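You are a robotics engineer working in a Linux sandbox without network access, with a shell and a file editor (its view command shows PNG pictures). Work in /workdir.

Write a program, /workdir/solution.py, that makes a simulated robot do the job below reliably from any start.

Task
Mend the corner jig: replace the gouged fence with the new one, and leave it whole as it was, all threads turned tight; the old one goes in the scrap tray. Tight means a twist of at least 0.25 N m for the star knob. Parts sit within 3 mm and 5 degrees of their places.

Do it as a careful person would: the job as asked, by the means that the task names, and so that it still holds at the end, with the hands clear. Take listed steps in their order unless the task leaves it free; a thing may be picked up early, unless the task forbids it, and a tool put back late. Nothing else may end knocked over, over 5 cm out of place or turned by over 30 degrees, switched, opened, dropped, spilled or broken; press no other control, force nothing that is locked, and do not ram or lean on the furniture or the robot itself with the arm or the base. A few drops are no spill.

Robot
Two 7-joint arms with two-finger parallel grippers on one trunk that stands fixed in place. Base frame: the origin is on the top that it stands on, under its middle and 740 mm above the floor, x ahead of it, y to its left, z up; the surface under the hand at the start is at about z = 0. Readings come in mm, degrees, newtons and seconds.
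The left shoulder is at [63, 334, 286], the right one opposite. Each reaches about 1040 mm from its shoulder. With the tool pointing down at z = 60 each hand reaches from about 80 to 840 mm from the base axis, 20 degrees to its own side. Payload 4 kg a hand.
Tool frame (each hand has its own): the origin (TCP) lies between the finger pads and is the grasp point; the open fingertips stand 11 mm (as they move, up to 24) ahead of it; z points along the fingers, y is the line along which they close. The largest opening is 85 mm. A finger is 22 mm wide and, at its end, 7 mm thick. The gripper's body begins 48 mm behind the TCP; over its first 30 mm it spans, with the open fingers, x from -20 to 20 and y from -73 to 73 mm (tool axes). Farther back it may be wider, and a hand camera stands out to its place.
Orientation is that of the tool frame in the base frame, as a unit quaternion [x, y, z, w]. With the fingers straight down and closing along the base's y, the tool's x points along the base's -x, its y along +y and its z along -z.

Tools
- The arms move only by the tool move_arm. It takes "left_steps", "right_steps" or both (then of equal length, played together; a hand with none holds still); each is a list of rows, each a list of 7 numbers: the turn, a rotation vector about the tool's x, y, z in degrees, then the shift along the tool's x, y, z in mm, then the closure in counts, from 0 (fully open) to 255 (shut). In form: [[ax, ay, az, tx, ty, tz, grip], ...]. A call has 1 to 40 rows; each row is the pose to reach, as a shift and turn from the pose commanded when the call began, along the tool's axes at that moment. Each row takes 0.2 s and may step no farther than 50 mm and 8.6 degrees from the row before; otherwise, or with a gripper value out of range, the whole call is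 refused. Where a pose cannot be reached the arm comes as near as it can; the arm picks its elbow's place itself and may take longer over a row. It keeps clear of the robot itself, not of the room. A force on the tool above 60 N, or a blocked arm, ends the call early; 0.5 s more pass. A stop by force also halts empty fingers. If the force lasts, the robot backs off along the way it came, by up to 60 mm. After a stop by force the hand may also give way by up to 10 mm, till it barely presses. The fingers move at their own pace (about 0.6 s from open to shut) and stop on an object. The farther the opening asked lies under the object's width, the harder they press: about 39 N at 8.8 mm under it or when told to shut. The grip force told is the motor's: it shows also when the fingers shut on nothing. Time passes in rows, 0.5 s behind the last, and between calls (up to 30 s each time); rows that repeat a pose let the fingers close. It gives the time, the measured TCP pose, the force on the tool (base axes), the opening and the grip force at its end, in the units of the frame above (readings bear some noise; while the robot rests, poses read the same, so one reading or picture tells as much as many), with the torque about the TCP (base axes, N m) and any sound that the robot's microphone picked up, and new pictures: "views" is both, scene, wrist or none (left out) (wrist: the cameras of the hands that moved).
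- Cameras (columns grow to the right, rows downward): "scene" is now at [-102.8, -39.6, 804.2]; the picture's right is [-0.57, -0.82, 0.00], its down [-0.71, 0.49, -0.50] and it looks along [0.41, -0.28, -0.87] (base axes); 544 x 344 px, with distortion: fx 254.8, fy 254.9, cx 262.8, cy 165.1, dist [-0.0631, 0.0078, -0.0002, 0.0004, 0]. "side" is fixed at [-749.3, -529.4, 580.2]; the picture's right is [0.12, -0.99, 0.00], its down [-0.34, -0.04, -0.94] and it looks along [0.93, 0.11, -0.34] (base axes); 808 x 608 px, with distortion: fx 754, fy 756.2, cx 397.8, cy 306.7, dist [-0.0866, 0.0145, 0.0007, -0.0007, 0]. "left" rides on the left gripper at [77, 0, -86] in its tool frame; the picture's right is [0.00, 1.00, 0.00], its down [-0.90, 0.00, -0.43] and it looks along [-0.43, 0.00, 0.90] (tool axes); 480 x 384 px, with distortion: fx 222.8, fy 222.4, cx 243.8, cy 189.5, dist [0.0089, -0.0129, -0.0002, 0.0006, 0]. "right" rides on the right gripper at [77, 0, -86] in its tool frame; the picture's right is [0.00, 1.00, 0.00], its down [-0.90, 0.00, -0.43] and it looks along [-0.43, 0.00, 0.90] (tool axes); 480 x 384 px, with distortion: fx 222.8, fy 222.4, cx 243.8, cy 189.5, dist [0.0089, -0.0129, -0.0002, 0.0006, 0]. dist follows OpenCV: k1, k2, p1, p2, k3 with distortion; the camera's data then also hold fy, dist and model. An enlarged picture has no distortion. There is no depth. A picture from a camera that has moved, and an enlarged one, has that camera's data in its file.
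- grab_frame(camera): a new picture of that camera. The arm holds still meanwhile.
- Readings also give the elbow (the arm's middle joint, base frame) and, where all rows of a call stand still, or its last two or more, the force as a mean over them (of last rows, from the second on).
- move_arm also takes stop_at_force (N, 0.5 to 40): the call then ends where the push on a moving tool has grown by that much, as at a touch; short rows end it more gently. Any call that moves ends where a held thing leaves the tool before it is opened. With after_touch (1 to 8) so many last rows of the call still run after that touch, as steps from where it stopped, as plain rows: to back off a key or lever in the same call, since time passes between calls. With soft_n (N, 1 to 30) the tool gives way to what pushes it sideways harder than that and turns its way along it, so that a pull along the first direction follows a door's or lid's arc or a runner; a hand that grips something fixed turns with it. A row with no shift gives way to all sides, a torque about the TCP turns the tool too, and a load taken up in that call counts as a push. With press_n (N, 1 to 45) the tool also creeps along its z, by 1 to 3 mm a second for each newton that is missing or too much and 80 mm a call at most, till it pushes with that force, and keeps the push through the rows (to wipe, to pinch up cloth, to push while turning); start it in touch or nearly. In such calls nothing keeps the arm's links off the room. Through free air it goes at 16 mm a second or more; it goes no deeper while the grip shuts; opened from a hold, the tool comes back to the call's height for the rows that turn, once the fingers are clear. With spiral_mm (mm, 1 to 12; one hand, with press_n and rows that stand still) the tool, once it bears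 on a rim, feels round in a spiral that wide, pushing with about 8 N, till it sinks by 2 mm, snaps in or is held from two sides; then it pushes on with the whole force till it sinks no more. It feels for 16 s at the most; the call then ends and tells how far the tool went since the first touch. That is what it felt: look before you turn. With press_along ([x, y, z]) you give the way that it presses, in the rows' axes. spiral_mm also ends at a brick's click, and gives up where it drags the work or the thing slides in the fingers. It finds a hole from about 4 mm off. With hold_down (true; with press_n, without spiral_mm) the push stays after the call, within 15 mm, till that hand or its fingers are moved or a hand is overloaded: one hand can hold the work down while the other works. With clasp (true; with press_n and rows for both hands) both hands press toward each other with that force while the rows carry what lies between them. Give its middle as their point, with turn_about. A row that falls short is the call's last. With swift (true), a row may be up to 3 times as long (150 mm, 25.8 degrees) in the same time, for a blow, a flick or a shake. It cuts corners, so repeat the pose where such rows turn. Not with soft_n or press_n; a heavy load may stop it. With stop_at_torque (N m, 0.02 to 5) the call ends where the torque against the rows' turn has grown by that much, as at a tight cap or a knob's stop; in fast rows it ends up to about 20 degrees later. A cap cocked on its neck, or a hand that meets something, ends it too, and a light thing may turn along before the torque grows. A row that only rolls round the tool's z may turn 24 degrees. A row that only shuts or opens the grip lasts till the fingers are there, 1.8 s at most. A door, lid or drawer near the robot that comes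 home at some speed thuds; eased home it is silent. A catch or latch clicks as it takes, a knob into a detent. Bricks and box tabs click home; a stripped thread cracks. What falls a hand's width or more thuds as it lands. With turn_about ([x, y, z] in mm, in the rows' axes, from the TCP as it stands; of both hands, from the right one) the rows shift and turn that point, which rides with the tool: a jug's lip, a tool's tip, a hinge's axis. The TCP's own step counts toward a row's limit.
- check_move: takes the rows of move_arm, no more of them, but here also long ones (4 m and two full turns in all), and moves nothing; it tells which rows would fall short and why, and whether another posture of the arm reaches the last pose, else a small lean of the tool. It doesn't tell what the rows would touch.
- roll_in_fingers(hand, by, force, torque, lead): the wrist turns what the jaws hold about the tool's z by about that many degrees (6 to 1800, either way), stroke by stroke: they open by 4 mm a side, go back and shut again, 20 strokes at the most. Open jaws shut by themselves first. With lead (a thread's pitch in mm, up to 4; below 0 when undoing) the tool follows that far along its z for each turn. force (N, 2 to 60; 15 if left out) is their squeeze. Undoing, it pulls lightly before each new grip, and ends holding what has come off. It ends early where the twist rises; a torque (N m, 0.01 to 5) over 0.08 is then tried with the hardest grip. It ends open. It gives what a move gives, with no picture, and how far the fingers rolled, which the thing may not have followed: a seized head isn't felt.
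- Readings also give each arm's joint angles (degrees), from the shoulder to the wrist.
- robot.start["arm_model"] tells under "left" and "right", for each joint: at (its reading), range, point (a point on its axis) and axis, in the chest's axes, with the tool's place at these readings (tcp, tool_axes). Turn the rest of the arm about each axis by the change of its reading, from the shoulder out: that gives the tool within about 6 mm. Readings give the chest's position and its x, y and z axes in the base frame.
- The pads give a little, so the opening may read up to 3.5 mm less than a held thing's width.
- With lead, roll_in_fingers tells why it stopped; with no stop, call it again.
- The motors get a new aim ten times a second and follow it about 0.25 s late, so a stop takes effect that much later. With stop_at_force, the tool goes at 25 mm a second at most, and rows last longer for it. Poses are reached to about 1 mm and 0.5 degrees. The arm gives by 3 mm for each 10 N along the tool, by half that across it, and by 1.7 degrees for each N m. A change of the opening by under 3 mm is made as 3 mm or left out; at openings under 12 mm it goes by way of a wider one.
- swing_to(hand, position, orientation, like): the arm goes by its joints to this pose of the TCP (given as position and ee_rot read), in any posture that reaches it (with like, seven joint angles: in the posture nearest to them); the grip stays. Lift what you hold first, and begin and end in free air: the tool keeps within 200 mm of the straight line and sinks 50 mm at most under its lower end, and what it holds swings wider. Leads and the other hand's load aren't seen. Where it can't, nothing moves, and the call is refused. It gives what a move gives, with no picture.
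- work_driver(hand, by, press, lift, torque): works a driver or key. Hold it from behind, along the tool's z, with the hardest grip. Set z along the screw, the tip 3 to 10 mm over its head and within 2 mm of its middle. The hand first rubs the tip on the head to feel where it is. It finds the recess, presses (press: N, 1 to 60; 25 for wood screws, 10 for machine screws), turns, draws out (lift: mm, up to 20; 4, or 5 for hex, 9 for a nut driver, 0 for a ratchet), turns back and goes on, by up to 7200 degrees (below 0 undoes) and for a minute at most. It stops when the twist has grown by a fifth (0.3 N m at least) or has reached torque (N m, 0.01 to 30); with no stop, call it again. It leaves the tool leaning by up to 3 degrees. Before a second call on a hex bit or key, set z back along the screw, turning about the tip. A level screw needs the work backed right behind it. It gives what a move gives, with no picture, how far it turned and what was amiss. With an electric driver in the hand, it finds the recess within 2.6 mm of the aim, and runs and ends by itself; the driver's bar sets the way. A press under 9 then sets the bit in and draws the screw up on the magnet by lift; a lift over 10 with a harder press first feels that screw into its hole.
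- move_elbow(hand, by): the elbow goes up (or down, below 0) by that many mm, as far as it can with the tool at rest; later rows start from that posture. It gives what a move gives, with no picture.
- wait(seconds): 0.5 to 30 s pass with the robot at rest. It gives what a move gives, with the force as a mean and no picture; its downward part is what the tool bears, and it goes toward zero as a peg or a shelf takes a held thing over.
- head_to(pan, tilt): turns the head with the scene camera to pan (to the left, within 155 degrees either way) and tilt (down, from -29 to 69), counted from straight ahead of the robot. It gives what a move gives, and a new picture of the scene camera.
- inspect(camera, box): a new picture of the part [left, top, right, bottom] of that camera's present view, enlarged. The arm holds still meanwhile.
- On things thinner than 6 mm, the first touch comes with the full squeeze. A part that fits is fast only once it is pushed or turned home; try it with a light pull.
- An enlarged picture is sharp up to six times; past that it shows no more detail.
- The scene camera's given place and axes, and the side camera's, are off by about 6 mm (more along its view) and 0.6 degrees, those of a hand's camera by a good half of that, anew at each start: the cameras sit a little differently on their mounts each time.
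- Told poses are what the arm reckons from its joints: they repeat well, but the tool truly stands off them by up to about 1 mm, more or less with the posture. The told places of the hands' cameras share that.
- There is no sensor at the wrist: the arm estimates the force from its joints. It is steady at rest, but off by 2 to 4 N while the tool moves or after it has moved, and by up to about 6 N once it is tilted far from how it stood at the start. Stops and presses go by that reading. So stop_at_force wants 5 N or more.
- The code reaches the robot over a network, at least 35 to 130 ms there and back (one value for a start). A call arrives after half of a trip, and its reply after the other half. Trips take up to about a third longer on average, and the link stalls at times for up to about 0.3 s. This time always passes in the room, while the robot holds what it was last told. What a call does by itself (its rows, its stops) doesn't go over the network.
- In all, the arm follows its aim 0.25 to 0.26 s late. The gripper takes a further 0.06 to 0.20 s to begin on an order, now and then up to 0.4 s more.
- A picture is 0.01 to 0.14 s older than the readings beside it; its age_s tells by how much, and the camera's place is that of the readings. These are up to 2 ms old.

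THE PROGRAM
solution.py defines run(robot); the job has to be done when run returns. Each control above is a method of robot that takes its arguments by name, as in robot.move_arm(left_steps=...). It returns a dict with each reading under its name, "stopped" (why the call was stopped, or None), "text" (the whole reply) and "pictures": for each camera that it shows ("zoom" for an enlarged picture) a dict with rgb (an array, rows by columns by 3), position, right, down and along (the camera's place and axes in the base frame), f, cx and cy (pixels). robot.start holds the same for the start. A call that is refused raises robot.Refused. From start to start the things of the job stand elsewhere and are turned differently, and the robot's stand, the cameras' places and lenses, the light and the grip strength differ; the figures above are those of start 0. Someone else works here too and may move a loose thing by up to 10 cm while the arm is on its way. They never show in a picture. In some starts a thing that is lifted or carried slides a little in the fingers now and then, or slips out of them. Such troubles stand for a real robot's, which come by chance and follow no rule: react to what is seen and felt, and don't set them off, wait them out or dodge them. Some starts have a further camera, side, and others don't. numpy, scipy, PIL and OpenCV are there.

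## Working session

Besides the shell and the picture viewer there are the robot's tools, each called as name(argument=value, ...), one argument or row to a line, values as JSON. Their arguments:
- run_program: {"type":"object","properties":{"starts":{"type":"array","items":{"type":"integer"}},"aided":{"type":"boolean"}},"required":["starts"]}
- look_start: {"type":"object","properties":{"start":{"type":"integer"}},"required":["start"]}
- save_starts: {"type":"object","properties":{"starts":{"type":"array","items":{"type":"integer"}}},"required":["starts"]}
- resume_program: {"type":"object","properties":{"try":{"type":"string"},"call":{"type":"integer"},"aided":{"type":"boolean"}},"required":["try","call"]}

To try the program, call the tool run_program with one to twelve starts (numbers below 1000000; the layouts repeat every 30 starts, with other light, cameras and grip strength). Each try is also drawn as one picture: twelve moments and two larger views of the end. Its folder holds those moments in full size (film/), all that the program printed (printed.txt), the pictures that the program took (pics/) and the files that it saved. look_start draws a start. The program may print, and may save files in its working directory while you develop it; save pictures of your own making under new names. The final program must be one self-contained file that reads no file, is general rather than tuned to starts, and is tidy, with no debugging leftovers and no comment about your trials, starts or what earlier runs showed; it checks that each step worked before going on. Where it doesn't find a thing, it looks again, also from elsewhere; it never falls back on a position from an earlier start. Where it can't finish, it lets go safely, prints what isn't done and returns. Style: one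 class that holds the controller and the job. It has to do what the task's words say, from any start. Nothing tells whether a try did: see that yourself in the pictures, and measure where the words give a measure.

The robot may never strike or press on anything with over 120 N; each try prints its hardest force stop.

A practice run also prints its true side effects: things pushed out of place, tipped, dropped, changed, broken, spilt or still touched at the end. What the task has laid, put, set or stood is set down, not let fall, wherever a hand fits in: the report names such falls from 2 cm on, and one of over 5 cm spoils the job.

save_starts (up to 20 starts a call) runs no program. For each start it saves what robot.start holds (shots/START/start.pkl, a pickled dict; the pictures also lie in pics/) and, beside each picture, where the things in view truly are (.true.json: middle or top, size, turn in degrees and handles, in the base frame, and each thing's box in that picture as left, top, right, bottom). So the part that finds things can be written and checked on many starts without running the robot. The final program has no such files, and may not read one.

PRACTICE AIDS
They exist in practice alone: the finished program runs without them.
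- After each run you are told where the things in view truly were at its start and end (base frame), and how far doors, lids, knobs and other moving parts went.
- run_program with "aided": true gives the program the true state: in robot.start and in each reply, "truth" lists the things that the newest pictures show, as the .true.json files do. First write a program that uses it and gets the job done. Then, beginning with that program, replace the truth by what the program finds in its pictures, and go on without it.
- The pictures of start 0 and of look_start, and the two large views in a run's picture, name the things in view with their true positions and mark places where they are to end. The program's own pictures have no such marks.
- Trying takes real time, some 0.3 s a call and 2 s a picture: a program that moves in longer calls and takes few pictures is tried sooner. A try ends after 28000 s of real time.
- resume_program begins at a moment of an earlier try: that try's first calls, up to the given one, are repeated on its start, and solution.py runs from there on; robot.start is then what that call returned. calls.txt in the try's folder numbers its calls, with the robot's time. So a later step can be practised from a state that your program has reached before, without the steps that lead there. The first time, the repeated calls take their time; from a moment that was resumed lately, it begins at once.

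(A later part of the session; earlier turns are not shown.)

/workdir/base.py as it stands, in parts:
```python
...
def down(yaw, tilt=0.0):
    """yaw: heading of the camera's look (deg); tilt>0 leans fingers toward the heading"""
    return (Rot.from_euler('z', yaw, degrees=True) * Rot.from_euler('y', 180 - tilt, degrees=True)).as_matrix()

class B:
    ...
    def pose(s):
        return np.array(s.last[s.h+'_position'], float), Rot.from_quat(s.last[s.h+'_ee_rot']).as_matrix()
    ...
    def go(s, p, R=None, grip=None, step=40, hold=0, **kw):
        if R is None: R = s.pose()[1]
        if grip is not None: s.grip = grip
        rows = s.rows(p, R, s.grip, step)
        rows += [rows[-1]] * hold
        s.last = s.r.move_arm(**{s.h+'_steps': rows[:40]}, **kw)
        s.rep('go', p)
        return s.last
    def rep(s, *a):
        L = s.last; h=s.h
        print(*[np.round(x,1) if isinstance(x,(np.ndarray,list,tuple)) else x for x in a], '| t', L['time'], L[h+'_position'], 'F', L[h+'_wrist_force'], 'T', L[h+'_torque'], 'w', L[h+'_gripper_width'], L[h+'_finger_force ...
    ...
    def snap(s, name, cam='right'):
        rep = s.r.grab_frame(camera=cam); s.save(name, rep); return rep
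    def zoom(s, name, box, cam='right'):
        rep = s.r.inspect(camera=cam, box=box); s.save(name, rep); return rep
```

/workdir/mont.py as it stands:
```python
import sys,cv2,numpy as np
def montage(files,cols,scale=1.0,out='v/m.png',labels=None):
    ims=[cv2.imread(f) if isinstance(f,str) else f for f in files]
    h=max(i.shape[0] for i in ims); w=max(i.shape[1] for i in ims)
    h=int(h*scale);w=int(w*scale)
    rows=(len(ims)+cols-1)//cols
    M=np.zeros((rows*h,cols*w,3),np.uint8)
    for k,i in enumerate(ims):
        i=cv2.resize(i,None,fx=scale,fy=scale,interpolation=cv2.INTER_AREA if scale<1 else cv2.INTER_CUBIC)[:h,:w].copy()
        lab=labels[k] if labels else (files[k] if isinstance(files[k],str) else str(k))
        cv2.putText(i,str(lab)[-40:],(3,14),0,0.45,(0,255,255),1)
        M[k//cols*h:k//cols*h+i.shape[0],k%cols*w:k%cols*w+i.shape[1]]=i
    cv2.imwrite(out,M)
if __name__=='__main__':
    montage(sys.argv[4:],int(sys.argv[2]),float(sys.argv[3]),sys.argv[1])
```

run_program(
  starts=[0],
  aided=true,
)

```text
start 0: the program ran to its end; ended at 15 s after 15 calls; force stops 0; side effects: none; picture: runs/003_start0/film.png
truly, at the start (base frame, mm): new fence middle [188.0, -196.0, 9.0], turned 3.0 degrees; clamp bar middle [356.0, -367.0, 40.0], turned -45.0 degrees; star knob middle [434.0, -379.0, 59.0], turned -45.0 degrees; star knob middle [278.0, -347.0, 59.0], turned -45.0 degrees; gouged fence middle [358.0, -381.0, 26.0], turned -45.0 degrees; scrap tray top [573.0, -572.0, 4.0], turned -45.0 degrees; jig plate middle [361.0, -388.0, 26.0], turned -45.0 degrees; scrap tray middle [573.0, -572.0, 18.0], turned -45.0 degrees; jig leaflet middle [641.0, -261.0, 133.0], turned -29.0 degrees
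truly, at the end (base frame, mm): new fence middle [188.0, -196.0, 9.0], turned 3.0 degrees; clamp bar middle [356.0, -367.0, 40.0], turned -45.0 degrees; star knob middle [434.0, -379.0, 59.0], turned -45.0 degrees; star knob middle [278.0, -347.0, 59.0], turned -45.0 degrees; gouged fence middle [358.0, -381.0, 26.0], turned -45.0 degrees; scrap tray top [573.0, -572.0, 4.0], turned -45.0 degrees; jig plate middle [361.0, -388.0, 26.0], turned -45.0 degrees; jig leaflet middle [641.0, -261.0, 133.0], turned -29.0 degrees
 [0.0, 52.0]}, {'name': 'scrap tray', 'centre': [573.0, -572.0, 18.0], 'size': [245.0, 200.0, 35.0], 'yaw': -45.0, 'tilt': 0, 'foot_top_z': [0.0, 35.0]}, {'name': 'jig leaflet', 'centre': [641.0, -261.0, 133.0], 'size': [420.0, 193.0, 265.0], 'yaw': -29.0, 'tilt': 0, 'foot_top_z': [0.0, 265.0]}]
go [ 400 -430  200] | t 1.8 [399.5, -429.5, 199.6] F [-1.2, 0.8, 0.3] T [-0.14, -0.26, 0.1] w 85.3 0.1 J [37.4, 25.9, 74.4, 114.2, -28.8, 61.4, -175.0] None
taken
dict_keys(['stopped', 'text', 'taken', 'truth', 'pictures'])
go [ 380 -400  140] | t 2.9 [379.8, -400.3, 140.4] F [-0.6, -1.3, 0.3] T [0.23, -0.15, -0.09] w 85.3 0.0 J [41.6, 35.3, 79.0, 123.9, -42.5, 56.9, -163.2] None
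1.99 times; it has an f, cx and cy of its own {'position': array([ 325.8, -346. ,  227.2]), 'right': array([ 0.7045,  0.7097, -0.0024]), 'down': array([ 0.6422, -0.6361,  0.4276]), 'along': array([ 0.302 , -0.3027, -0.904 ]), 'f': 442.6, 'cx': 248.0, 'cy': 378.9, 'age_s': 0.048, 'rgb': (384, 480, 3)}
go [ 380 -400  200] | t 4.1 [380.8, -400.3, 200.0] F [-0.7, -0.3, 0.4] T [0.04, -0.27, -0.11] w 85.3 0.0 J [49.2, 38.5, 96.2, 118.2, -40.6, 71.9, -161.3] None
go [ 380 -400  200] | t 7.1 [379.9, -399.6, 199.5] F [-0.5, -0.2, 1.3] T [0.04, -0.3, -0.12] w 85.3 0.0 J [43.6, 19.9, 72.0, 118.0, -22.2, 57.9, -95.3] None
go [ 400 -420  200] | t 8.8 [399.8, -420.6, 200.4] F [-1.8, -0.3, 1.0] T [0.03, -0.2, -0.19] w 85.3 0.0 J [-12.8, 21.5, 41.0, 119.6, -49.4, 70.2, -37.7] None
go [ 380 -400  250] | t 10.7 [380.2, -400.3, 250.4] F [-1.1, -0.9, 0.7] T [0.08, -0.38, -0.06] w 85.3 0.1 J [48.1, 12.3, 73.0, 112.3, -13.5, 64.8, -104.5] None
go [ 230 -200  200] | t 13.3 [229.4, -199.6, 199.4] F [-0.2, -0.4, 0.6] T [-0.02, 0.0, -0.07] w 85.3 0.0 J [59.1, -5.1, 20.3, 133.4, 2.3, 51.5, -175.4] None
time: 14.6
left_position: [543.4, -8.3, 344.8]
left_ee_rot: [0.0, 1.0, 0.0, 0.0]
left_wrist_force: [0.1, -0.3, 0.2]
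left_torque: [-0.05, -0.01, 0.05]
left_gripper_width: 85.3
left_finger_force: 0.0
left_joint angles: [34.6, 41.8, -0.6, 38.2, 0.4, 99.9, 145.0]
left_elbow: [293.9, 175.2, 600.0]
right_position: [229.6, -199.7, 199.6]
right_ee_rot: [-0.383, 0.924, 0.001, -0.001]
right_wrist_force: [-0.3, -0.4, 0.6]
right_torque: [-0.03, 0.0, -0.08]
right_gripper_width: 85.3
right_finger_force: 0.1
right_joint angles: [59.2, -5.1, 20.5, 133.4, 2.2, 51.6, -175.1]
right_elbow: [47.1, -362.9, 705.0]
chest position: [0.0, 0.2, 285.9]
chest axes: [[1.0, 0.0, 0.0], [0.0, 1.0, 0.0], [0.0, 0.0, 1.0]]
head pan, tilt: [-20.0, 68.8]
```

```bash
cd /workdir; ls -R runs/003_start0 | head -60; head -c 900 runs/003_start0/printed.txt; cat runs/003_start0/calls.txt | cut -c1-200
```

```text
runs/003_start0:
a1.pkl
a2.pkl
a2z.pkl
a3.pkl
a4.pkl
a4z.pkl
a5.pkl
a6.pkl
calls.txt
film
film.png
pics
printed.txt
solution.py

runs/003_start0/film:
00_0s.png
01_0s.png
02_7s.png
03_7s.png
04_7s.png
05_13s.png
06_13s.png
07_15s.png
08_15s.png
09_15s.png
10_15s.png
11_15s.png

runs/003_start0/pics:
000_left.json
000_left.png
000_right.json
000_right.png
000_scene.json
000_scene.png
000_side.json
000_side.png
002_right.json
002_right.png
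004_right.json
004_right.png
005_zoom.json
005_zoom.png
009_right.json
009_right.png
011_right.json
011_right.png
012_zoom.json
012_zoom.png
016_right.json
016_right.png
017_scene.json
017_scene.png
/workdir/runs/003_start0 ['.link', 'solution.py', 'printed.txt', 'pics'] True
['Refused', 'start']
[{'name': 'new fence', 'centre': [188.0, -196.0, 9.0], 'size': [185.0, 135.0, 18.0], 'yaw': 3.0, 'tilt': 0, 'foot_top_z': [0.0, 18.0]}, {'name': 'clamp bar', 'centre': [356.0, -367.0, 40.0], 'size': [162.0, 117.0, 10.0], 'yaw': -45.0, 'tilt': 0, 'foot_top_z': [35.0, 45.0]}, {'name': 'star knob', 'centre': [434.0, -379.0, 59.0], 'size': [40.0, 35.0, 28.0], 'yaw': -45.0, 'tilt': 0, 'foot_top_z': [45.0, 73.0]}, {'name': 'star knob', 'centre': [278.0, -347.0, 59.0], 'size': [40.0, 35.0, 28.0], 'yaw': -45.0, 'tilt': 0, 'foot_top_z': [45.0, 73.0]}, {'name': 'gouged fence', 'centre': [358.0, -381.0, 26.0], 'size': [185.0, 135.0, 18.0], 'yaw': -45.0, 'tilt': 0, 'foot_top_z': [17.0, 35.0]}, {'name': 'scrap tray', 'top': [573.0, -572.0, 4.0], 'size': [236.0, 192.0], 'yaw': -45.0}, {'name': 'jig plate1 1.8 s move_arm
2 1.8 s grab_frame
3 2.9 s move_arm
4 3.0 s grab_frame
5 3.0 s inspect
6 4.1 s move_arm
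7 7.1 s move_arm
8 7.2 s grab_frame
9 8.8 s move_arm
10 8.8 s grab_frame
11 8.9 s inspect
12 10.7 s move_arm
13 13.3 s move_arm
14 13.4 s grab_frame
15 14.6 s head_to
```

```bash
cd /workdir; P=runs/003_start0/pics; python3 mont.py v/m1.png 3 1.3 $P/002_right.png $P/004_right.png $P/005_zoom.png $P/009_right.png $P/012_zoom.png $P/016_right.png
```

```text
(no output)
```

View /workdir/v/m1.png

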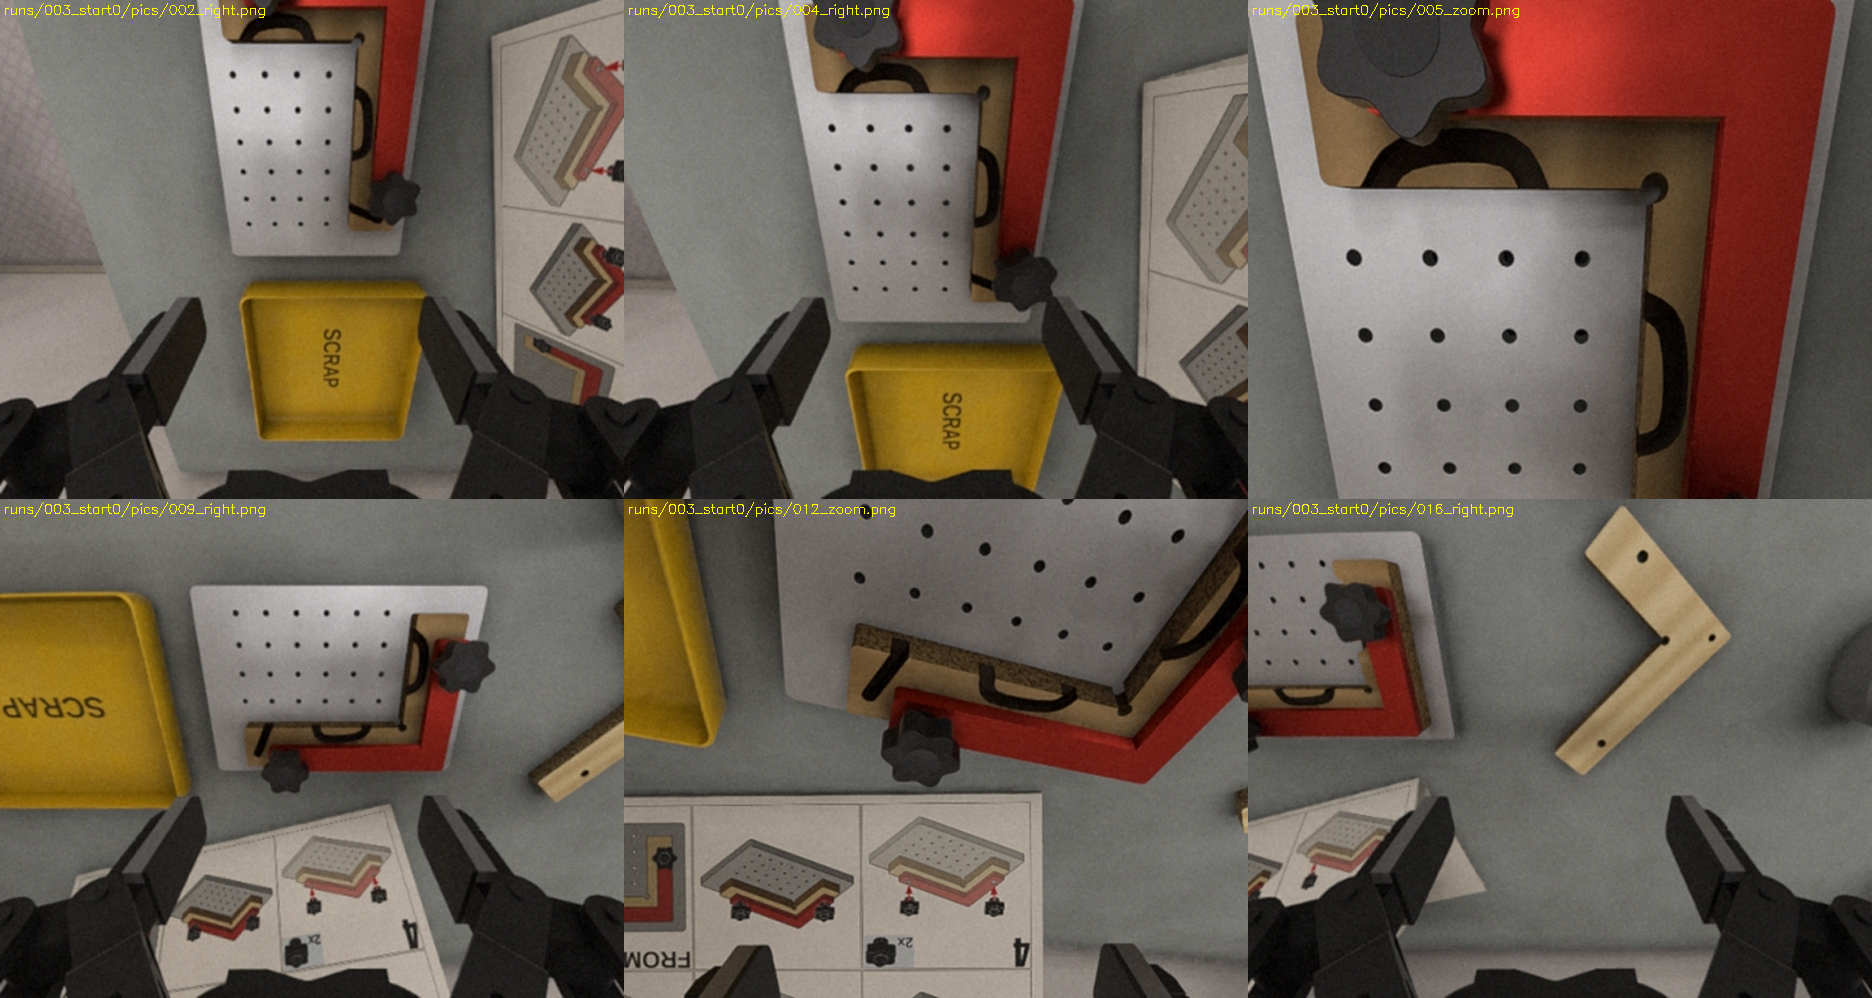

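```bash
cd /workdir; cat base.py > solution.py; cat >> solution.py <<'E'

def tr(rep):
    for t in rep.get('truth', []):
        if 'centre' in t and t['name'] not in ('jig leaflet','scrap tray'): print('    ', t['name'], t['centre'], t['yaw'], t['tilt'])
def run(robot):
    b = B(robot)
    b.zoom('l1', [60, 150, 400, 460], 'side')
    b.zoom('l2', [100, 190, 300, 320], 'side')
    b.go([400, -420, 250], down(45))
    b.go([400, -420, 200], down(135))
    b.snap('a1')
    rows = b.rows([150,-200,20], down(135), 0, step=100, astep=30)
    r = robot.check_move(right_steps=rows); print(r)
    b.go([434, -379, 130], down(135), grip=85, hold=3)
    b.snap('a2')
    b.go([434, -379, 78], down(135), step=20, hold=1, views='wrist')
    b.go([434, -379, 78], down(135), grip=255, hold=4, views='wrist')
    for k in range(3):
        r = robot.roll_in_fingers(hand='right', by=-1800, lead=-1.25, force=30); b.last = r
        print({k: v for k, v in r.items() if not k.startswith(('left', 'right', 'chest', 'text'))})
        print([l for l in r['text'].split('\n') if not l.startswith(('left', 'chest'))])
        b.rep('roll')
        tr(b.snap('r%d' % k))
        if r['right_finger_force'] > 5: break
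    p, R = b.pose()
    b.grip = 255
    b.go(p + [0, 0, 50], R, step=10, views='wrist'); tr(b.last)
    b.zoom('l3', [330, 250, 490, 400], 'side')
E
```

```text
(no output)
```

run_program(
  starts=[1],
  aided=true,
)

```text
start 1: the program ran to its end; ended at 196 s after 18 calls; force stops 0; side effects: fj knob0 is still touched; picture: runs/004_start1/film.png
truly, at the start (base frame, mm): new fence middle [138.0, -199.0, 9.0], turned -60.0 degrees; clamp bar middle [356.0, -367.0, 40.0], turned -45.0 degrees; star knob middle [434.0, -379.0, 59.0], turned -45.0 degrees; star knob middle [278.0, -347.0, 59.0], turned -45.0 degrees; gouged fence middle [358.0, -381.0, 26.0], turned -45.0 degrees; scrap tray top [573.0, -572.0, 4.0], turned -45.0 degrees; jig leaflet middle [450.0, -163.0, 133.0], turned -43.0 degrees; jig plate middle [361.0, -388.0, 26.0], turned -45.0 degrees; scrap tray middle [573.0, -572.0, 18.0], turned -45.0 degrees
truly, at the end (base frame, mm): new fence middle [138.0, -199.0, 9.0], turned -60.0 degrees; clamp bar middle [356.0, -367.0, 40.0], turned -45.0 degrees; star knob middle [434.0, -379.0, 122.0], turned -145.0 degrees; star knob middle [278.0, -347.0, 59.0], turned -45.0 degrees; gouged fence middle [358.0, -381.0, 26.0], turned -45.0 degrees; scrap tray top [573.0, -572.0, 4.0], turned -45.0 degrees; jig plate middle [361.0, -388.0, 26.0], turned -45.0 degrees; jig leaflet middle [450.0, -163.0, 133.0], turned -43.0 degrees; scrap tray middle [573.0, -572.0, 18.0], turned -45.0 degrees
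, 135.0, 18.0], 'yaw': -60.0, 'tilt': 0, 'foot_top_z': [0.0, 18.0]}, {'name': 'clamp bar', 'centre': [356.0, -367.0, 40.0], 'size': [162.0, 117.0, 10.0], 'yaw': -45.0, 'tilt': 0, 'foot_top_z': [35.0, 45.0]}, {'name': 'star knob', 'centre': [434.0, -380.0, 71.0], 'size': [40.0, 35.0, 28.0], 'yaw': -145.0, 'tilt': 1, 'foot_top_z': [57.0, 85.0]}, {'name': 'star knob', 'centre': [278.0, -347.0, 59.0], 'size': [40.0, 35.0, 28.0], 'yaw': -45.0, 'tilt': 0, 'foot_top_z': [45.0, 73.0]}, {'name': 'gouged fence', 'centre': [358.0, -381.0, 26.0], 'size': [185.0, 135.0, 18.0], 'yaw': -45.0, 'tilt': 0, 'foot_top_z': [17.0, 35.0]}, {'name': 'scrap tray', 'top': [573.0, -572.0, 4.0], 'size': [236.0, 192.0], 'yaw': -45.0}, {'name': 'jig plate', 'centre': [361.0, -388.0, 26.0], 'size': [240.0, 170.0, 52.0], 'yaw': -45.0, 'tilt': 0, 'foot_top_z': [0.0, 52.0]}, {'name': 'jig leaflet', 'centre': [450.0, -163.0, 133.0], 'size': [420.0, 193.0, 265.0], 'yaw': -43.0, 'tilt': 0, 'foot_top_z': [0.0, 265.0]}, {'name': 'scrap tray', 'centre': [573.0, -572.0, 18.0], 'size': [245.0, 200.0, 35.0], 'yaw': -45.0, 'tilt': 0, 'foot_top_z': [0.0, 35.0]}], 'pictures': {}}
['time: 194.5', 'right_position: [434.0, -378.9, 91.5]', 'right_ee_rot: [-0.305, 0.952, 0.002, -0.002]', 'right_wrist_force: [-0.4, -1.3, -0.9]', 'right_torque: [0.13, -0.19, -0.07]', 'right_gripper_width: 34.4', 'right_finger_force: 39.2', 'right_joint angles: [-49.8, 48.4, -66.8, 115.3, 55.1, 56.7, 169.7]', 'right_elbow: [253.9, -573.1, 570.1]', 'fingers rolled: -540.0', 'strokes: 4', 'stopped: it has come off its thread and is still held']
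roll | t 194.5 [434.0, -378.9, 91.5] F [-0.4, -1.3, -0.9] T [0.13, -0.19, -0.07] w 34.4 39.2 J [-49.8, 48.4, -66.8, 115.3, 55.1, 56.7, 169.7] it has come off its thread and is still held
     new fence [138.0, -199.0, 9.0] -60.0 0
     clamp bar [356.0, -367.0, 40.0] -45.0 0
     star knob [434.0, -380.0, 71.0] -145.0 1
     star knob [278.0, -347.0, 59.0] -45.0 0
     gouged fence [358.0, -381.0, 26.0] -45.0 0
     jig plate [361.0, -388.0, 26.0] -45.0 0
go [ 434.  -378.9  141.5] | t 196.1 [434.2, -378.6, 141.5] F [-0.4, -2.4, 0.2] T [0.14, -0.15, 0.1] w 34.4 39.6 J [-54.6, 49.3, -79.0, 111.9, 53.2, 67.9, 169.8] None
     new fence [138.0, -199.0, 9.0] -60.0 0
     clamp bar [356.0, -367.0, 40.0] -45.0 0
     star knob [434.0, -379.0, 122.0] -145.0 1
     star knob [278.0, -347.0, 59.0] -45.0 0
     gouged fence [358.0, -381.0, 26.0] -45.0 0
     jig plate [361.0, -388.0, 26.0] -45.0 0
```

```bash
cd /workdir; R=runs/004_start1; sed "s/'truth': \[.*\], 'pictures'/'pictures'/" $R/printed.txt | cut -c1-700 | grep -v '^    '; cat $R/calls.txt; ls $R/pics/*.png
```

```text
go [ 400 -420  250] | t 1.9 [399.6, -420.1, 249.7] F [-0.6, -0.4, 2.2] T [-0.03, -0.17, 0.09] w 85.2 0.1 J [6.4, 9.9, 25.2, 107.6, -4.6, 63.8, -114.3] None
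go [ 400 -420  200] | t 4.9 [400.3, -419.5, 200.9] F [-0.6, -0.6, 2.3] T [0.07, -0.17, 0.08] w 85.2 0.1 J [-5.5, 13.2, 11.5, 113.0, -3.3, 53.9, -26.5] None
{'stopped': None, 'text': 'right hand would fall short: row 3, 4 (row 3: joint 4 at its end (1 is at the shoulder); short by 79.0 mm and 0.0 degrees; no clear posture reaches the last pose from here; it does with the tool turned by [-11.0, 11.0, 0.0] degrees about the base axes)', 'right hand would fall short': 'row 3, 4 (row 3: joint 4 at its end (1 is at the shoulder); short by 79.0 mm and 0.0 degrees; no clear posture reaches the last pose from here; it does with the tool turned by [-11.0, 11.0, 0.0] degrees about the base axes)', 'pictures': {}}
go [ 434 -379  130] | t 6.7 [434.3, -379.0, 129.3] F [-0.7, -0.7, 2.1] T [0.05, -0.21, 0.08] w 57.2 0.0 J [-0.7, 23.2, 9.3, 114.9, -5.5, 42.1, -31.9] None
go [ 434 -379   78] | t 8.2 [433.6, -379.3, 78.0] F [0.2, -1.7, 3.2] T [0.2, -0.1, 0.16] w 57.2 0.0 J [-1.8, 29.4, 8.0, 118.1, -7.3, 32.8, -30.2] None
go [ 434 -379   78] | t 9.7 [434.8, -379.1, 78.2] F [0.7, -1.7, 2.6] T [-0.33, 0.25, 0.05] w 34.4 40.5 J [-1.8, 29.5, 7.9, 118.0, -7.2, 32.9, -30.0] None
{'stopped': None, 'time': 72.5, 'fingers rolled': -800.0, 'strokes': 5, 'pictures': {}}
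['time: 72.5', 'right_position: [434.1, -378.6, 81.1]', 'right_ee_rot: [-0.306, 0.952, -0.001, 0.0]', 'right_wrist_force: [0.5, -0.1, 0.4]', 'right_mean force: [0.4, -0.03, 0.21]', 'right_torque: [-0.1, 0.12, 0.07]', 'right_gripper_width: 51.2', 'right_finger_force: 0.0', 'right_joint angles: [-48.3, 47.9, -63.8, 116.3, 55.7, 53.8, 169.3]', 'right_elbow: [258.9, -565.9, 571.9]', 'fingers rolled: -800.0', 'strokes: 5']
roll | t 72.5 [434.1, -378.6, 81.1] F [0.5, -0.1, 0.4] T [-0.1, 0.12, 0.07] w 51.2 0.0 J [-48.3, 47.9, -63.8, 116.3, 55.7, 53.8, 169.3] None
{'stopped': None, 'time': 142.6, 'fingers rolled': -720.0, 'strokes': 5, 'pictures': {}}
['time: 142.6', 'right_position: [434.1, -378.5, 83.4]', 'right_ee_rot: [-0.307, 0.952, 0.0, 0.004]', 'right_wrist_force: [1.1, -3.0, -0.4]', 'right_mean force: [1.02, -2.94, -0.4]', 'right_torque: [0.36, 0.09, 0.05]', 'right_gripper_width: 51.2', 'right_finger_force: 0.0', 'right_joint angles: [-48.7, 47.5, -64.0, 116.4, 55.4, 53.5, 169.8]', 'right_elbow: [256.1, -566.0, 574.0]', 'fingers rolled: -720.0', 'strokes: 5']
roll | t 142.6 [434.1, -378.5, 83.4] F [1.1, -3.0, -0.4] T [0.36, 0.09, 0.05] w 51.2 0.0 J [-48.7, 47.5, -64.0, 116.4, 55.4, 53.5, 169.8] None
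{'stopped': 'it has come off its thread and is still held', 'time': 194.5, 'fingers rolled': -540.0, 'strokes': 4, 'pictures': {}}
['time: 194.5', 'right_position: [434.0, -378.9, 91.5]', 'right_ee_rot: [-0.305, 0.952, 0.002, -0.002]', 'right_wrist_force: [-0.4, -1.3, -0.9]', 'right_torque: [0.13, -0.19, -0.07]', 'right_gripper_width: 34.4', 'right_finger_force: 39.2', 'right_joint angles: [-49.8, 48.4, -66.8, 115.3, 55.1, 56.7, 169.7]', 'right_elbow: [253.9, -573.1, 570.1]', 'fingers rolled: -540.0', 'strokes: 4', 'stopped: it has come off its thread and is still held']
roll | t 194.5 [434.0, -378.9, 91.5] F [-0.4, -1.3, -0.9] T [0.13, -0.19, -0.07] w 34.4 39.2 J [-49.8, 48.4, -66.8, 115.3, 55.1, 56.7, 169.7] it has come off its thread and is still held
go [ 434.  -378.9  141.5] | t 196.1 [434.2, -378.6, 141.5] F [-0.4, -2.4, 0.2] T [0.14, -0.15, 0.1] w 34.4 39.6 J [-54.6, 49.3, -79.0, 111.9, 53.2, 67.9, 169.8] None
1 0.1 s inspect
2 0.1 s inspect
3 1.9 s move_arm
4 4.9 s move_arm
5 4.9 s grab_frame
6 5.0 s check_move
7 6.7 s move_arm
8 6.8 s grab_frame
9 8.2 s move_arm
10 9.7 s move_arm
11 72.5 s roll_in_fingers
12 72.6 s grab_frame
13 142.6 s roll_in_fingers
14 142.6 s grab_frame
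15 194.5 s roll_in_fingers
16 194.6 s grab_frame
17 196.1 s move_arm
18 196.2 s inspect
runs/004_start1/pics/000_left.png
runs/004_start1/pics/000_right.png
runs/004_start1/pics/000_scene.png
runs/004_start1/pics/000_side.png
runs/004_start1/pics/001_zoom.png
runs/004_start1/pics/002_zoom.png
runs/004_start1/pics/005_right.png
runs/004_start1/pics/009_right.png
runs/004_start1/pics/010_right.png
runs/004_start1/pics/011_right.png
runs/004_start1/pics/014_right.png
runs/004_start1/pics/017_right.png
runs/004_start1/pics/020_right.png
runs/004_start1/pics/021_right.png
runs/004_start1/pics/022_zoom.png
```

```bash
cd /workdir; P=runs/004_start1/pics; python3 mont.py v/m1.png 2 1 $P/001_zoom.png $P/022_zoom.png;  python3 mont.py v/m2.png 3 1.1 $P/005_right.png $P/009_right.png $P/011_right.png $P/014_right.png $P/020_right.png $P/021_right.png
```

```text
(no output)
```

View /workdir/v/m1.png

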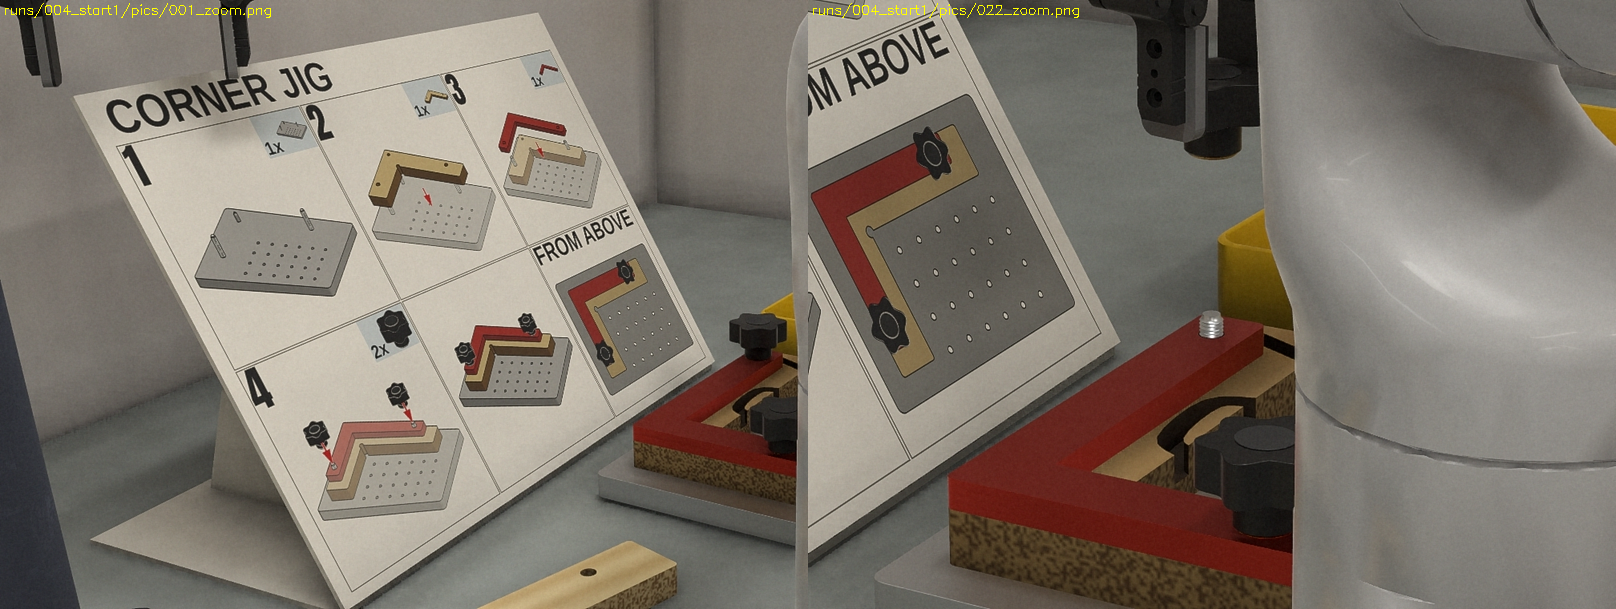

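View /workdir/v/m2.png

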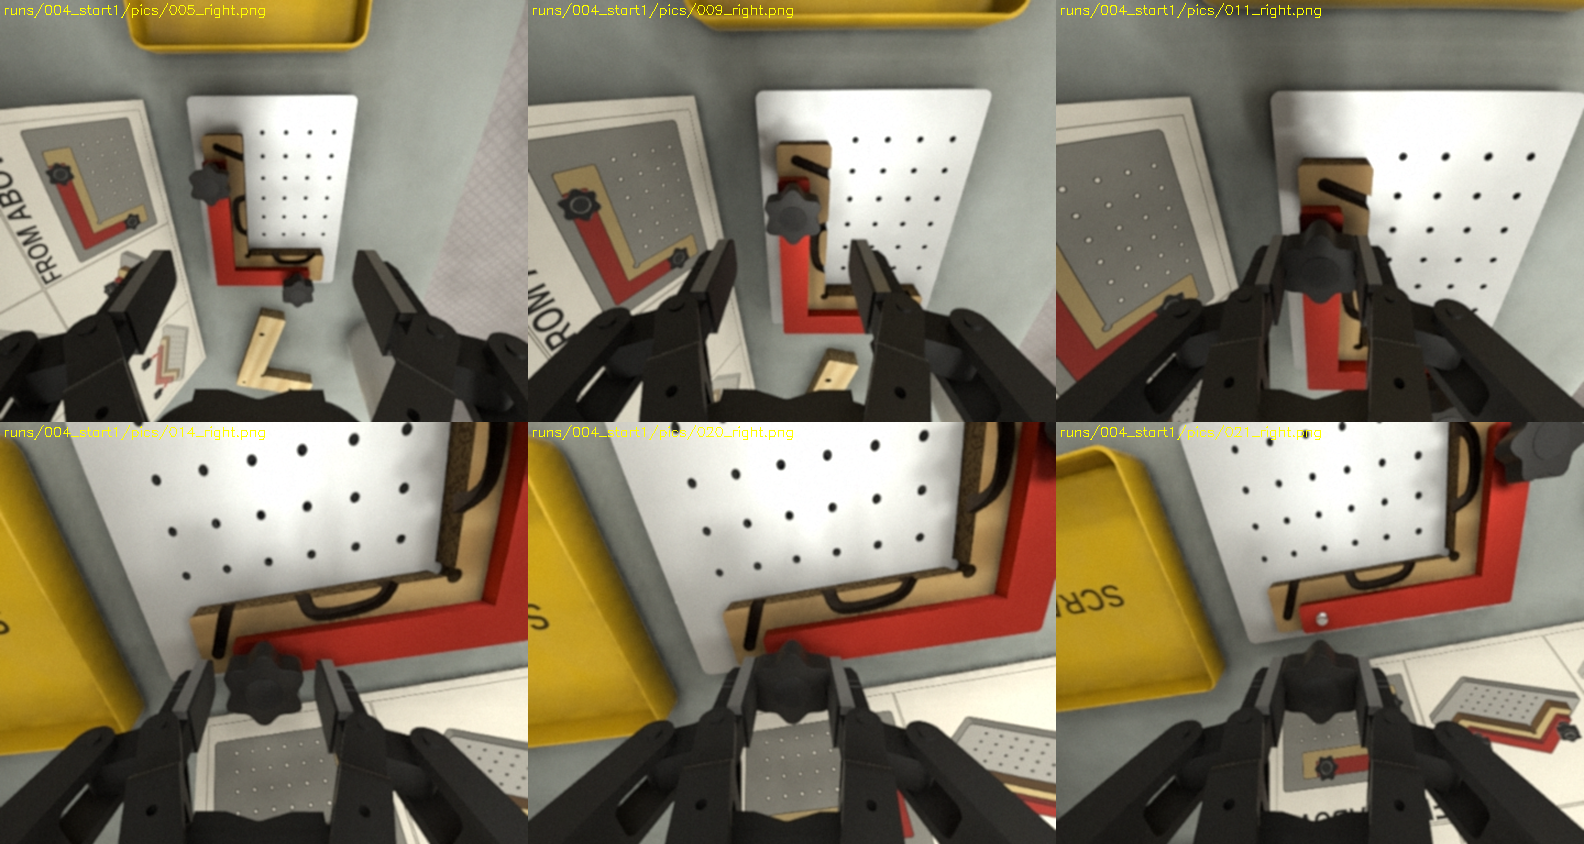

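```bash
cd /workdir; cat > geo.py <<'E'
import numpy as np, cv2, pickle, json
def project(pic, P):
    P = np.asarray(P, float); d = P - np.asarray(pic['position'])
    z = d @ np.asarray(pic['along']); zz = np.where(z > 1e-3, z, np.nan)
    x = d @ np.asarray(pic['right']) / zz; y = d @ np.asarray(pic['down']) / zz
    k1, k2, p1, p2, k3 = pic.get('dist', [0] * 5)
    r2 = x * x + y * y; g = 1 + k1 * r2 + k2 * r2 * r2
    g = np.where(r2 > 2.6, np.nan, g)
    xd = x * g + 2 * p1 * x * y + p2 * (r2 + 2 * x * x); yd = y * g + p1 * (r2 + 2 * y * y) + 2 * p2 * x * y
    return np.stack([pic['f'] * xd + pic['cx'], pic.get('fy', pic['f']) * yd + pic['cy']], -1)
def ortho(pic, x0, x1, y0, y1, z, res):
    xs = np.arange(x0, x1, res); ys = np.arange(y1, y0, -res)
    X, Y = np.meshgrid(xs, ys)
    uv = np.nan_to_num(project(pic, np.stack([X, Y, np.full_like(X, z)], -1)), nan=-10).astype(np.float32)
    return cv2.remap(pic['rgb'], uv[..., 0], uv[..., 1], cv2.INTER_LINEAR)
def start(s): return pickle.load(open(f'/workdir/shots/{s}/start.pkl', 'rb'))
E
cat > t1.py <<'E'
from geo import *; from mont import montage
ims=[];labs=[]
for s in [1,2,4,5,7,8,9,13,14,19,22,23]:
    st=start(s)
    im=ortho(st['pictures']['scene'],-150,900,-850,250,0,2.5)[...,::-1].copy()
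    for x in range(-100,901,100):
        for y in range(-800,251,100):
            cv2.circle(im,(int((x+150)/2.5),int((250-y)/2.5)),3 if x==0 and y==0 else 1,(255,0,0),-1)
    ims.append(im);labs.append(s)
montage(ims,4,1,'v/m1.png',labs)
E
python3 t1.py
```

```text
(no output)
```

View /workdir/v/m1.png

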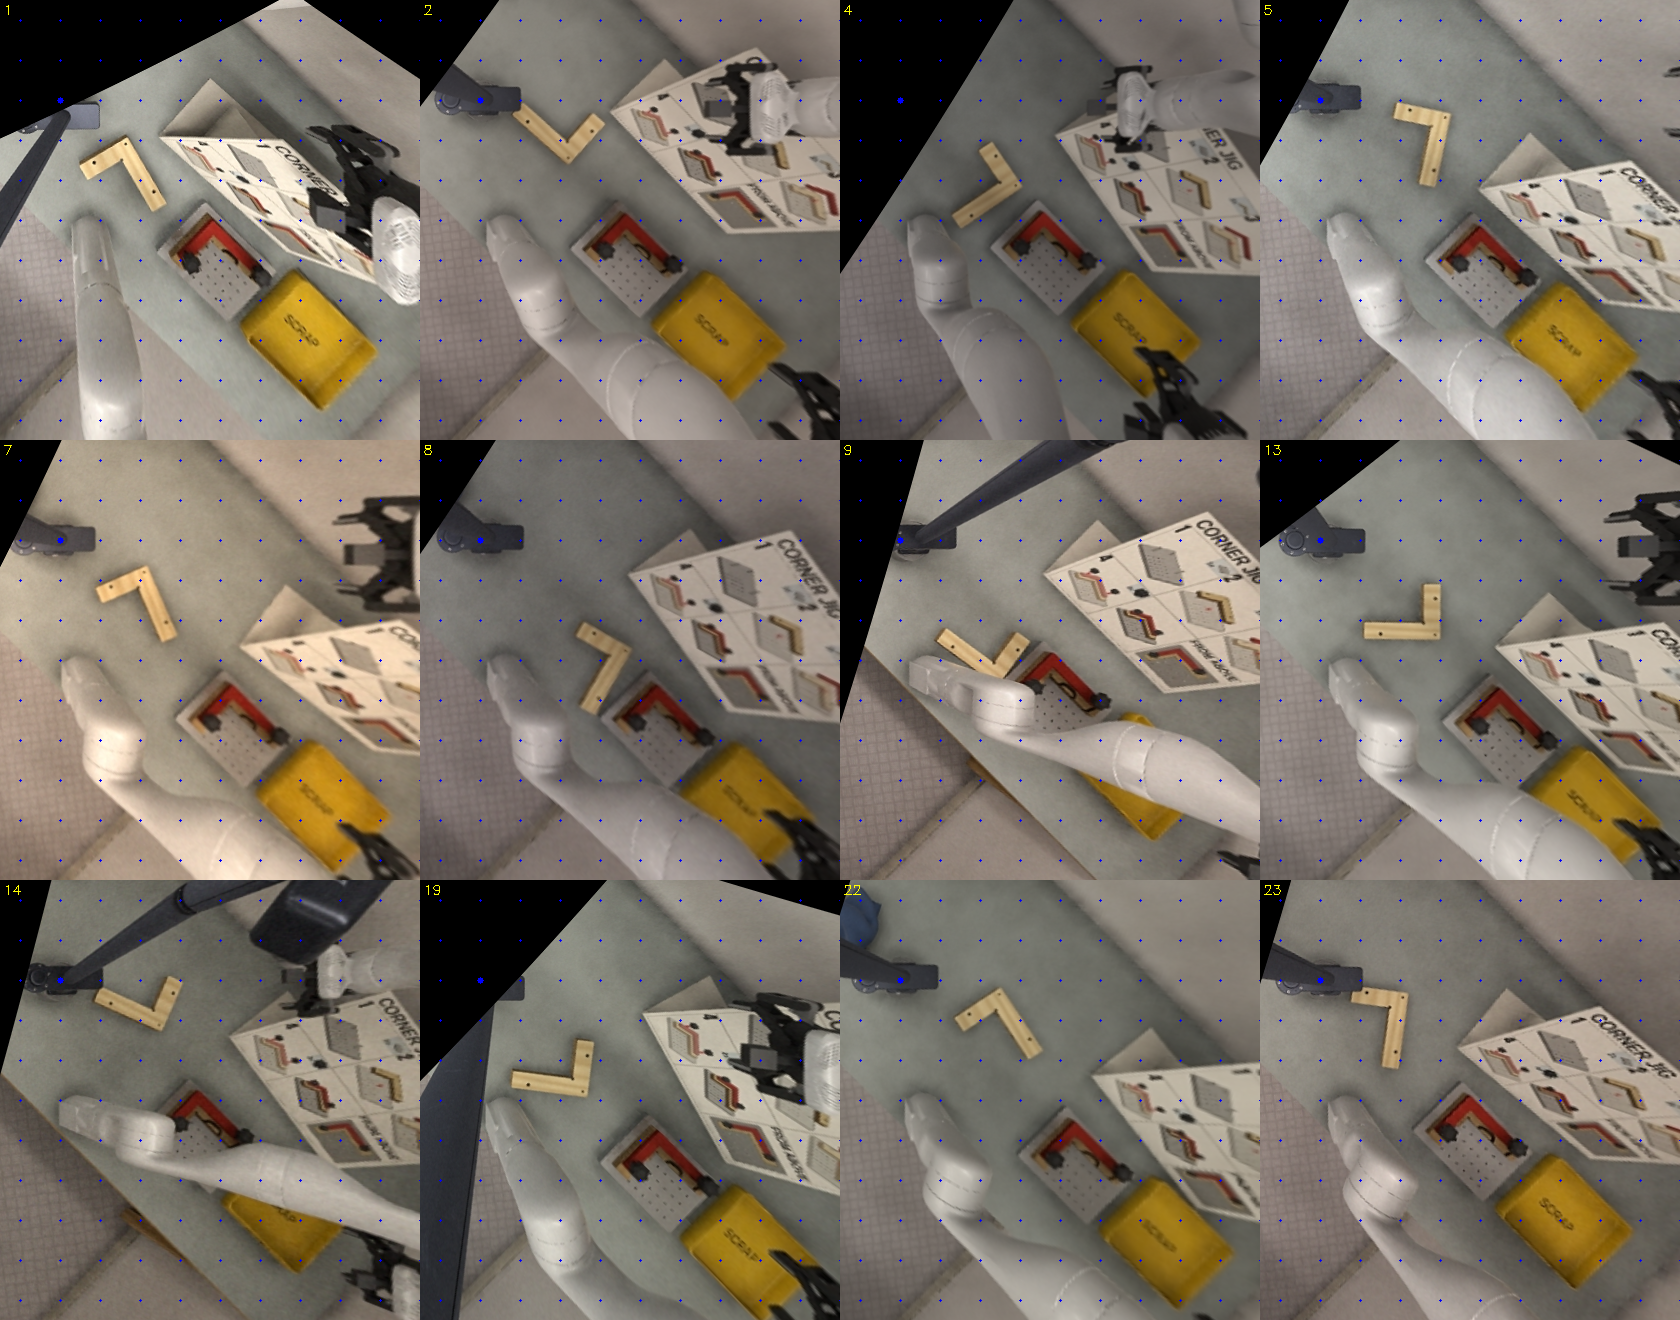

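```bash
cd /workdir; cat >> base.py <<'E'
    def settle(s, p, R, n=3):
        for k in range(n):
            p0, R0 = s.pose()
            e = np.array(p) - p0; a = Rot.from_matrix(R @ R0.T).as_rotvec(degrees=True)
            print('   err', e.round(2), a.round(2))
            if np.linalg.norm(e) < 0.25 and np.linalg.norm(a) < 0.15: break
            s.last = s.r.move_arm(right_steps=s.rows(p, R, s.grip))
    def raw(s, rows, tag='raw', **kw):
        s.last = s.r.move_arm(right_steps=[[float(x) for x in r[:6]] + [int(r[6])] for r in rows], **kw)
        s.grip = int(rows[-1][6])
        s.rep(tag); return s.last
    def quad(s, name):
        s.snap(name)
def tr(rep, names=('star knob','clamp bar','gouged fence','new fence')):
    print('    ', [(t['name'], t['centre'], t['yaw'], t['tilt']) for t in rep.get('truth', []) if 'centre' in t and t['name'] in names])
def cnt(w): return int(round((85.3 - w) / 85.3 * 255))
def J(u, v, z, o=(361.3, -388.2)):
    return np.array([o[0] + (u + v) * .70711, o[1] + (v - u) * .70711, z])
E
cat base.py > solution.py; cat >> solution.py <<'E'

def unscrew(b, p, yaw):
    R = down(yaw)
    b.go(p + [0, 0, 50], R, grip=cnt(56)); b.settle(p + [0, 0, 50], R)
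    b.go(p, R, step=20); b.settle(p, R)
    for k in range(12):
        b.raw([[0, 0, 0, 0, 0, 0, 255]] * 2, 'shut')
        if k == 0:
            for a in range(6): b.raw([[0, 0, -1.5, 0, 0, 0, 255]], 'small')
            b.raw([[0, 0, -231 * i / 10, 0, 0, 0, 255] for i in range(1, 11)], 'turn')
        else:
            b.raw([[0, 0, -24 * i, 0, 0, 0, 255] for i in range(1, 11)], 'turn')
        z0 = b.pose()[0][2]
        b.raw([[0, 0, 0, 0, 0, -3, 255]] * 3, 'pull')
        tr(b.r.grab_frame(camera='right') if k in (0, 7, 8) else {}, ('star knob',))
        if b.pose()[0][2] - z0 > 2.2: break
        b.raw([[0, 0, 0, 0, 0, 2.3, 255]] + [[0, 0, 0, 0, 0, 2.3, cnt(52)]] * 3 + [[0, 0, 24 * i, 0, 0, 2.3, cnt(52)] for i in range(1, 11)], 'back')
    q, R = b.pose()
    b.go([q[0], q[1], 115], R, step=15)
def put(b, p, R):
    b.go([p[0], p[1], b.pose()[0][2]], R)
    b.go(p + [0, 0, 8], R, step=25)
    b.go(p - [0, 0, 5], R, step=3, stop_at_force=6)
    tr(b.r.grab_frame(camera='right'))
    b.raw([[0, 0, 0, 0, 0, 0, cnt(58)]] * 3, 'open')
    b.go(b.pose()[0] + [0, 0, 70], R, views='wrist'); tr(b.last)
def run(robot):
    b = B(robot)
    b.go([400, -420, 260], down(45))
    b.last = robot.move_elbow(hand='right', by=200); b.rep('elbow')
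    for i, (yaw, u, v, z) in enumerate([(45, 0, 40, 170), (135, -40, 0, 170), (225, 0, -40, 170), (300, 40, 0, 170), (225, 0, -40, 100), (135, -30, -20, 100)]):
        b.go(J(u, v, z), down(yaw)); b.settle(J(u, v, z), down(yaw))
        b.snap('c%d' % i); b.zoom('cz%d' % i, [100, 0, 400, 240])
    b.go(J(45, 58, 130), down(135)); b.go(J(45, 58, 130), down(75))
    unscrew(b, J(45.3, 58, 78), 75)
    b.go(J(45, 58, 115), down(225))
    put(b, J(140, -140, 33), down(225))
    b.go(J(-88, -30, 130), down(135)); b.go(J(-88, -30, 130), down(75))
    unscrew(b, J(-88, -30, 78), 75)
    b.go(J(-88, -30, 115), down(225))
    put(b, J(220, -140, 33), down(225))
E
```

```text
(no output)
```

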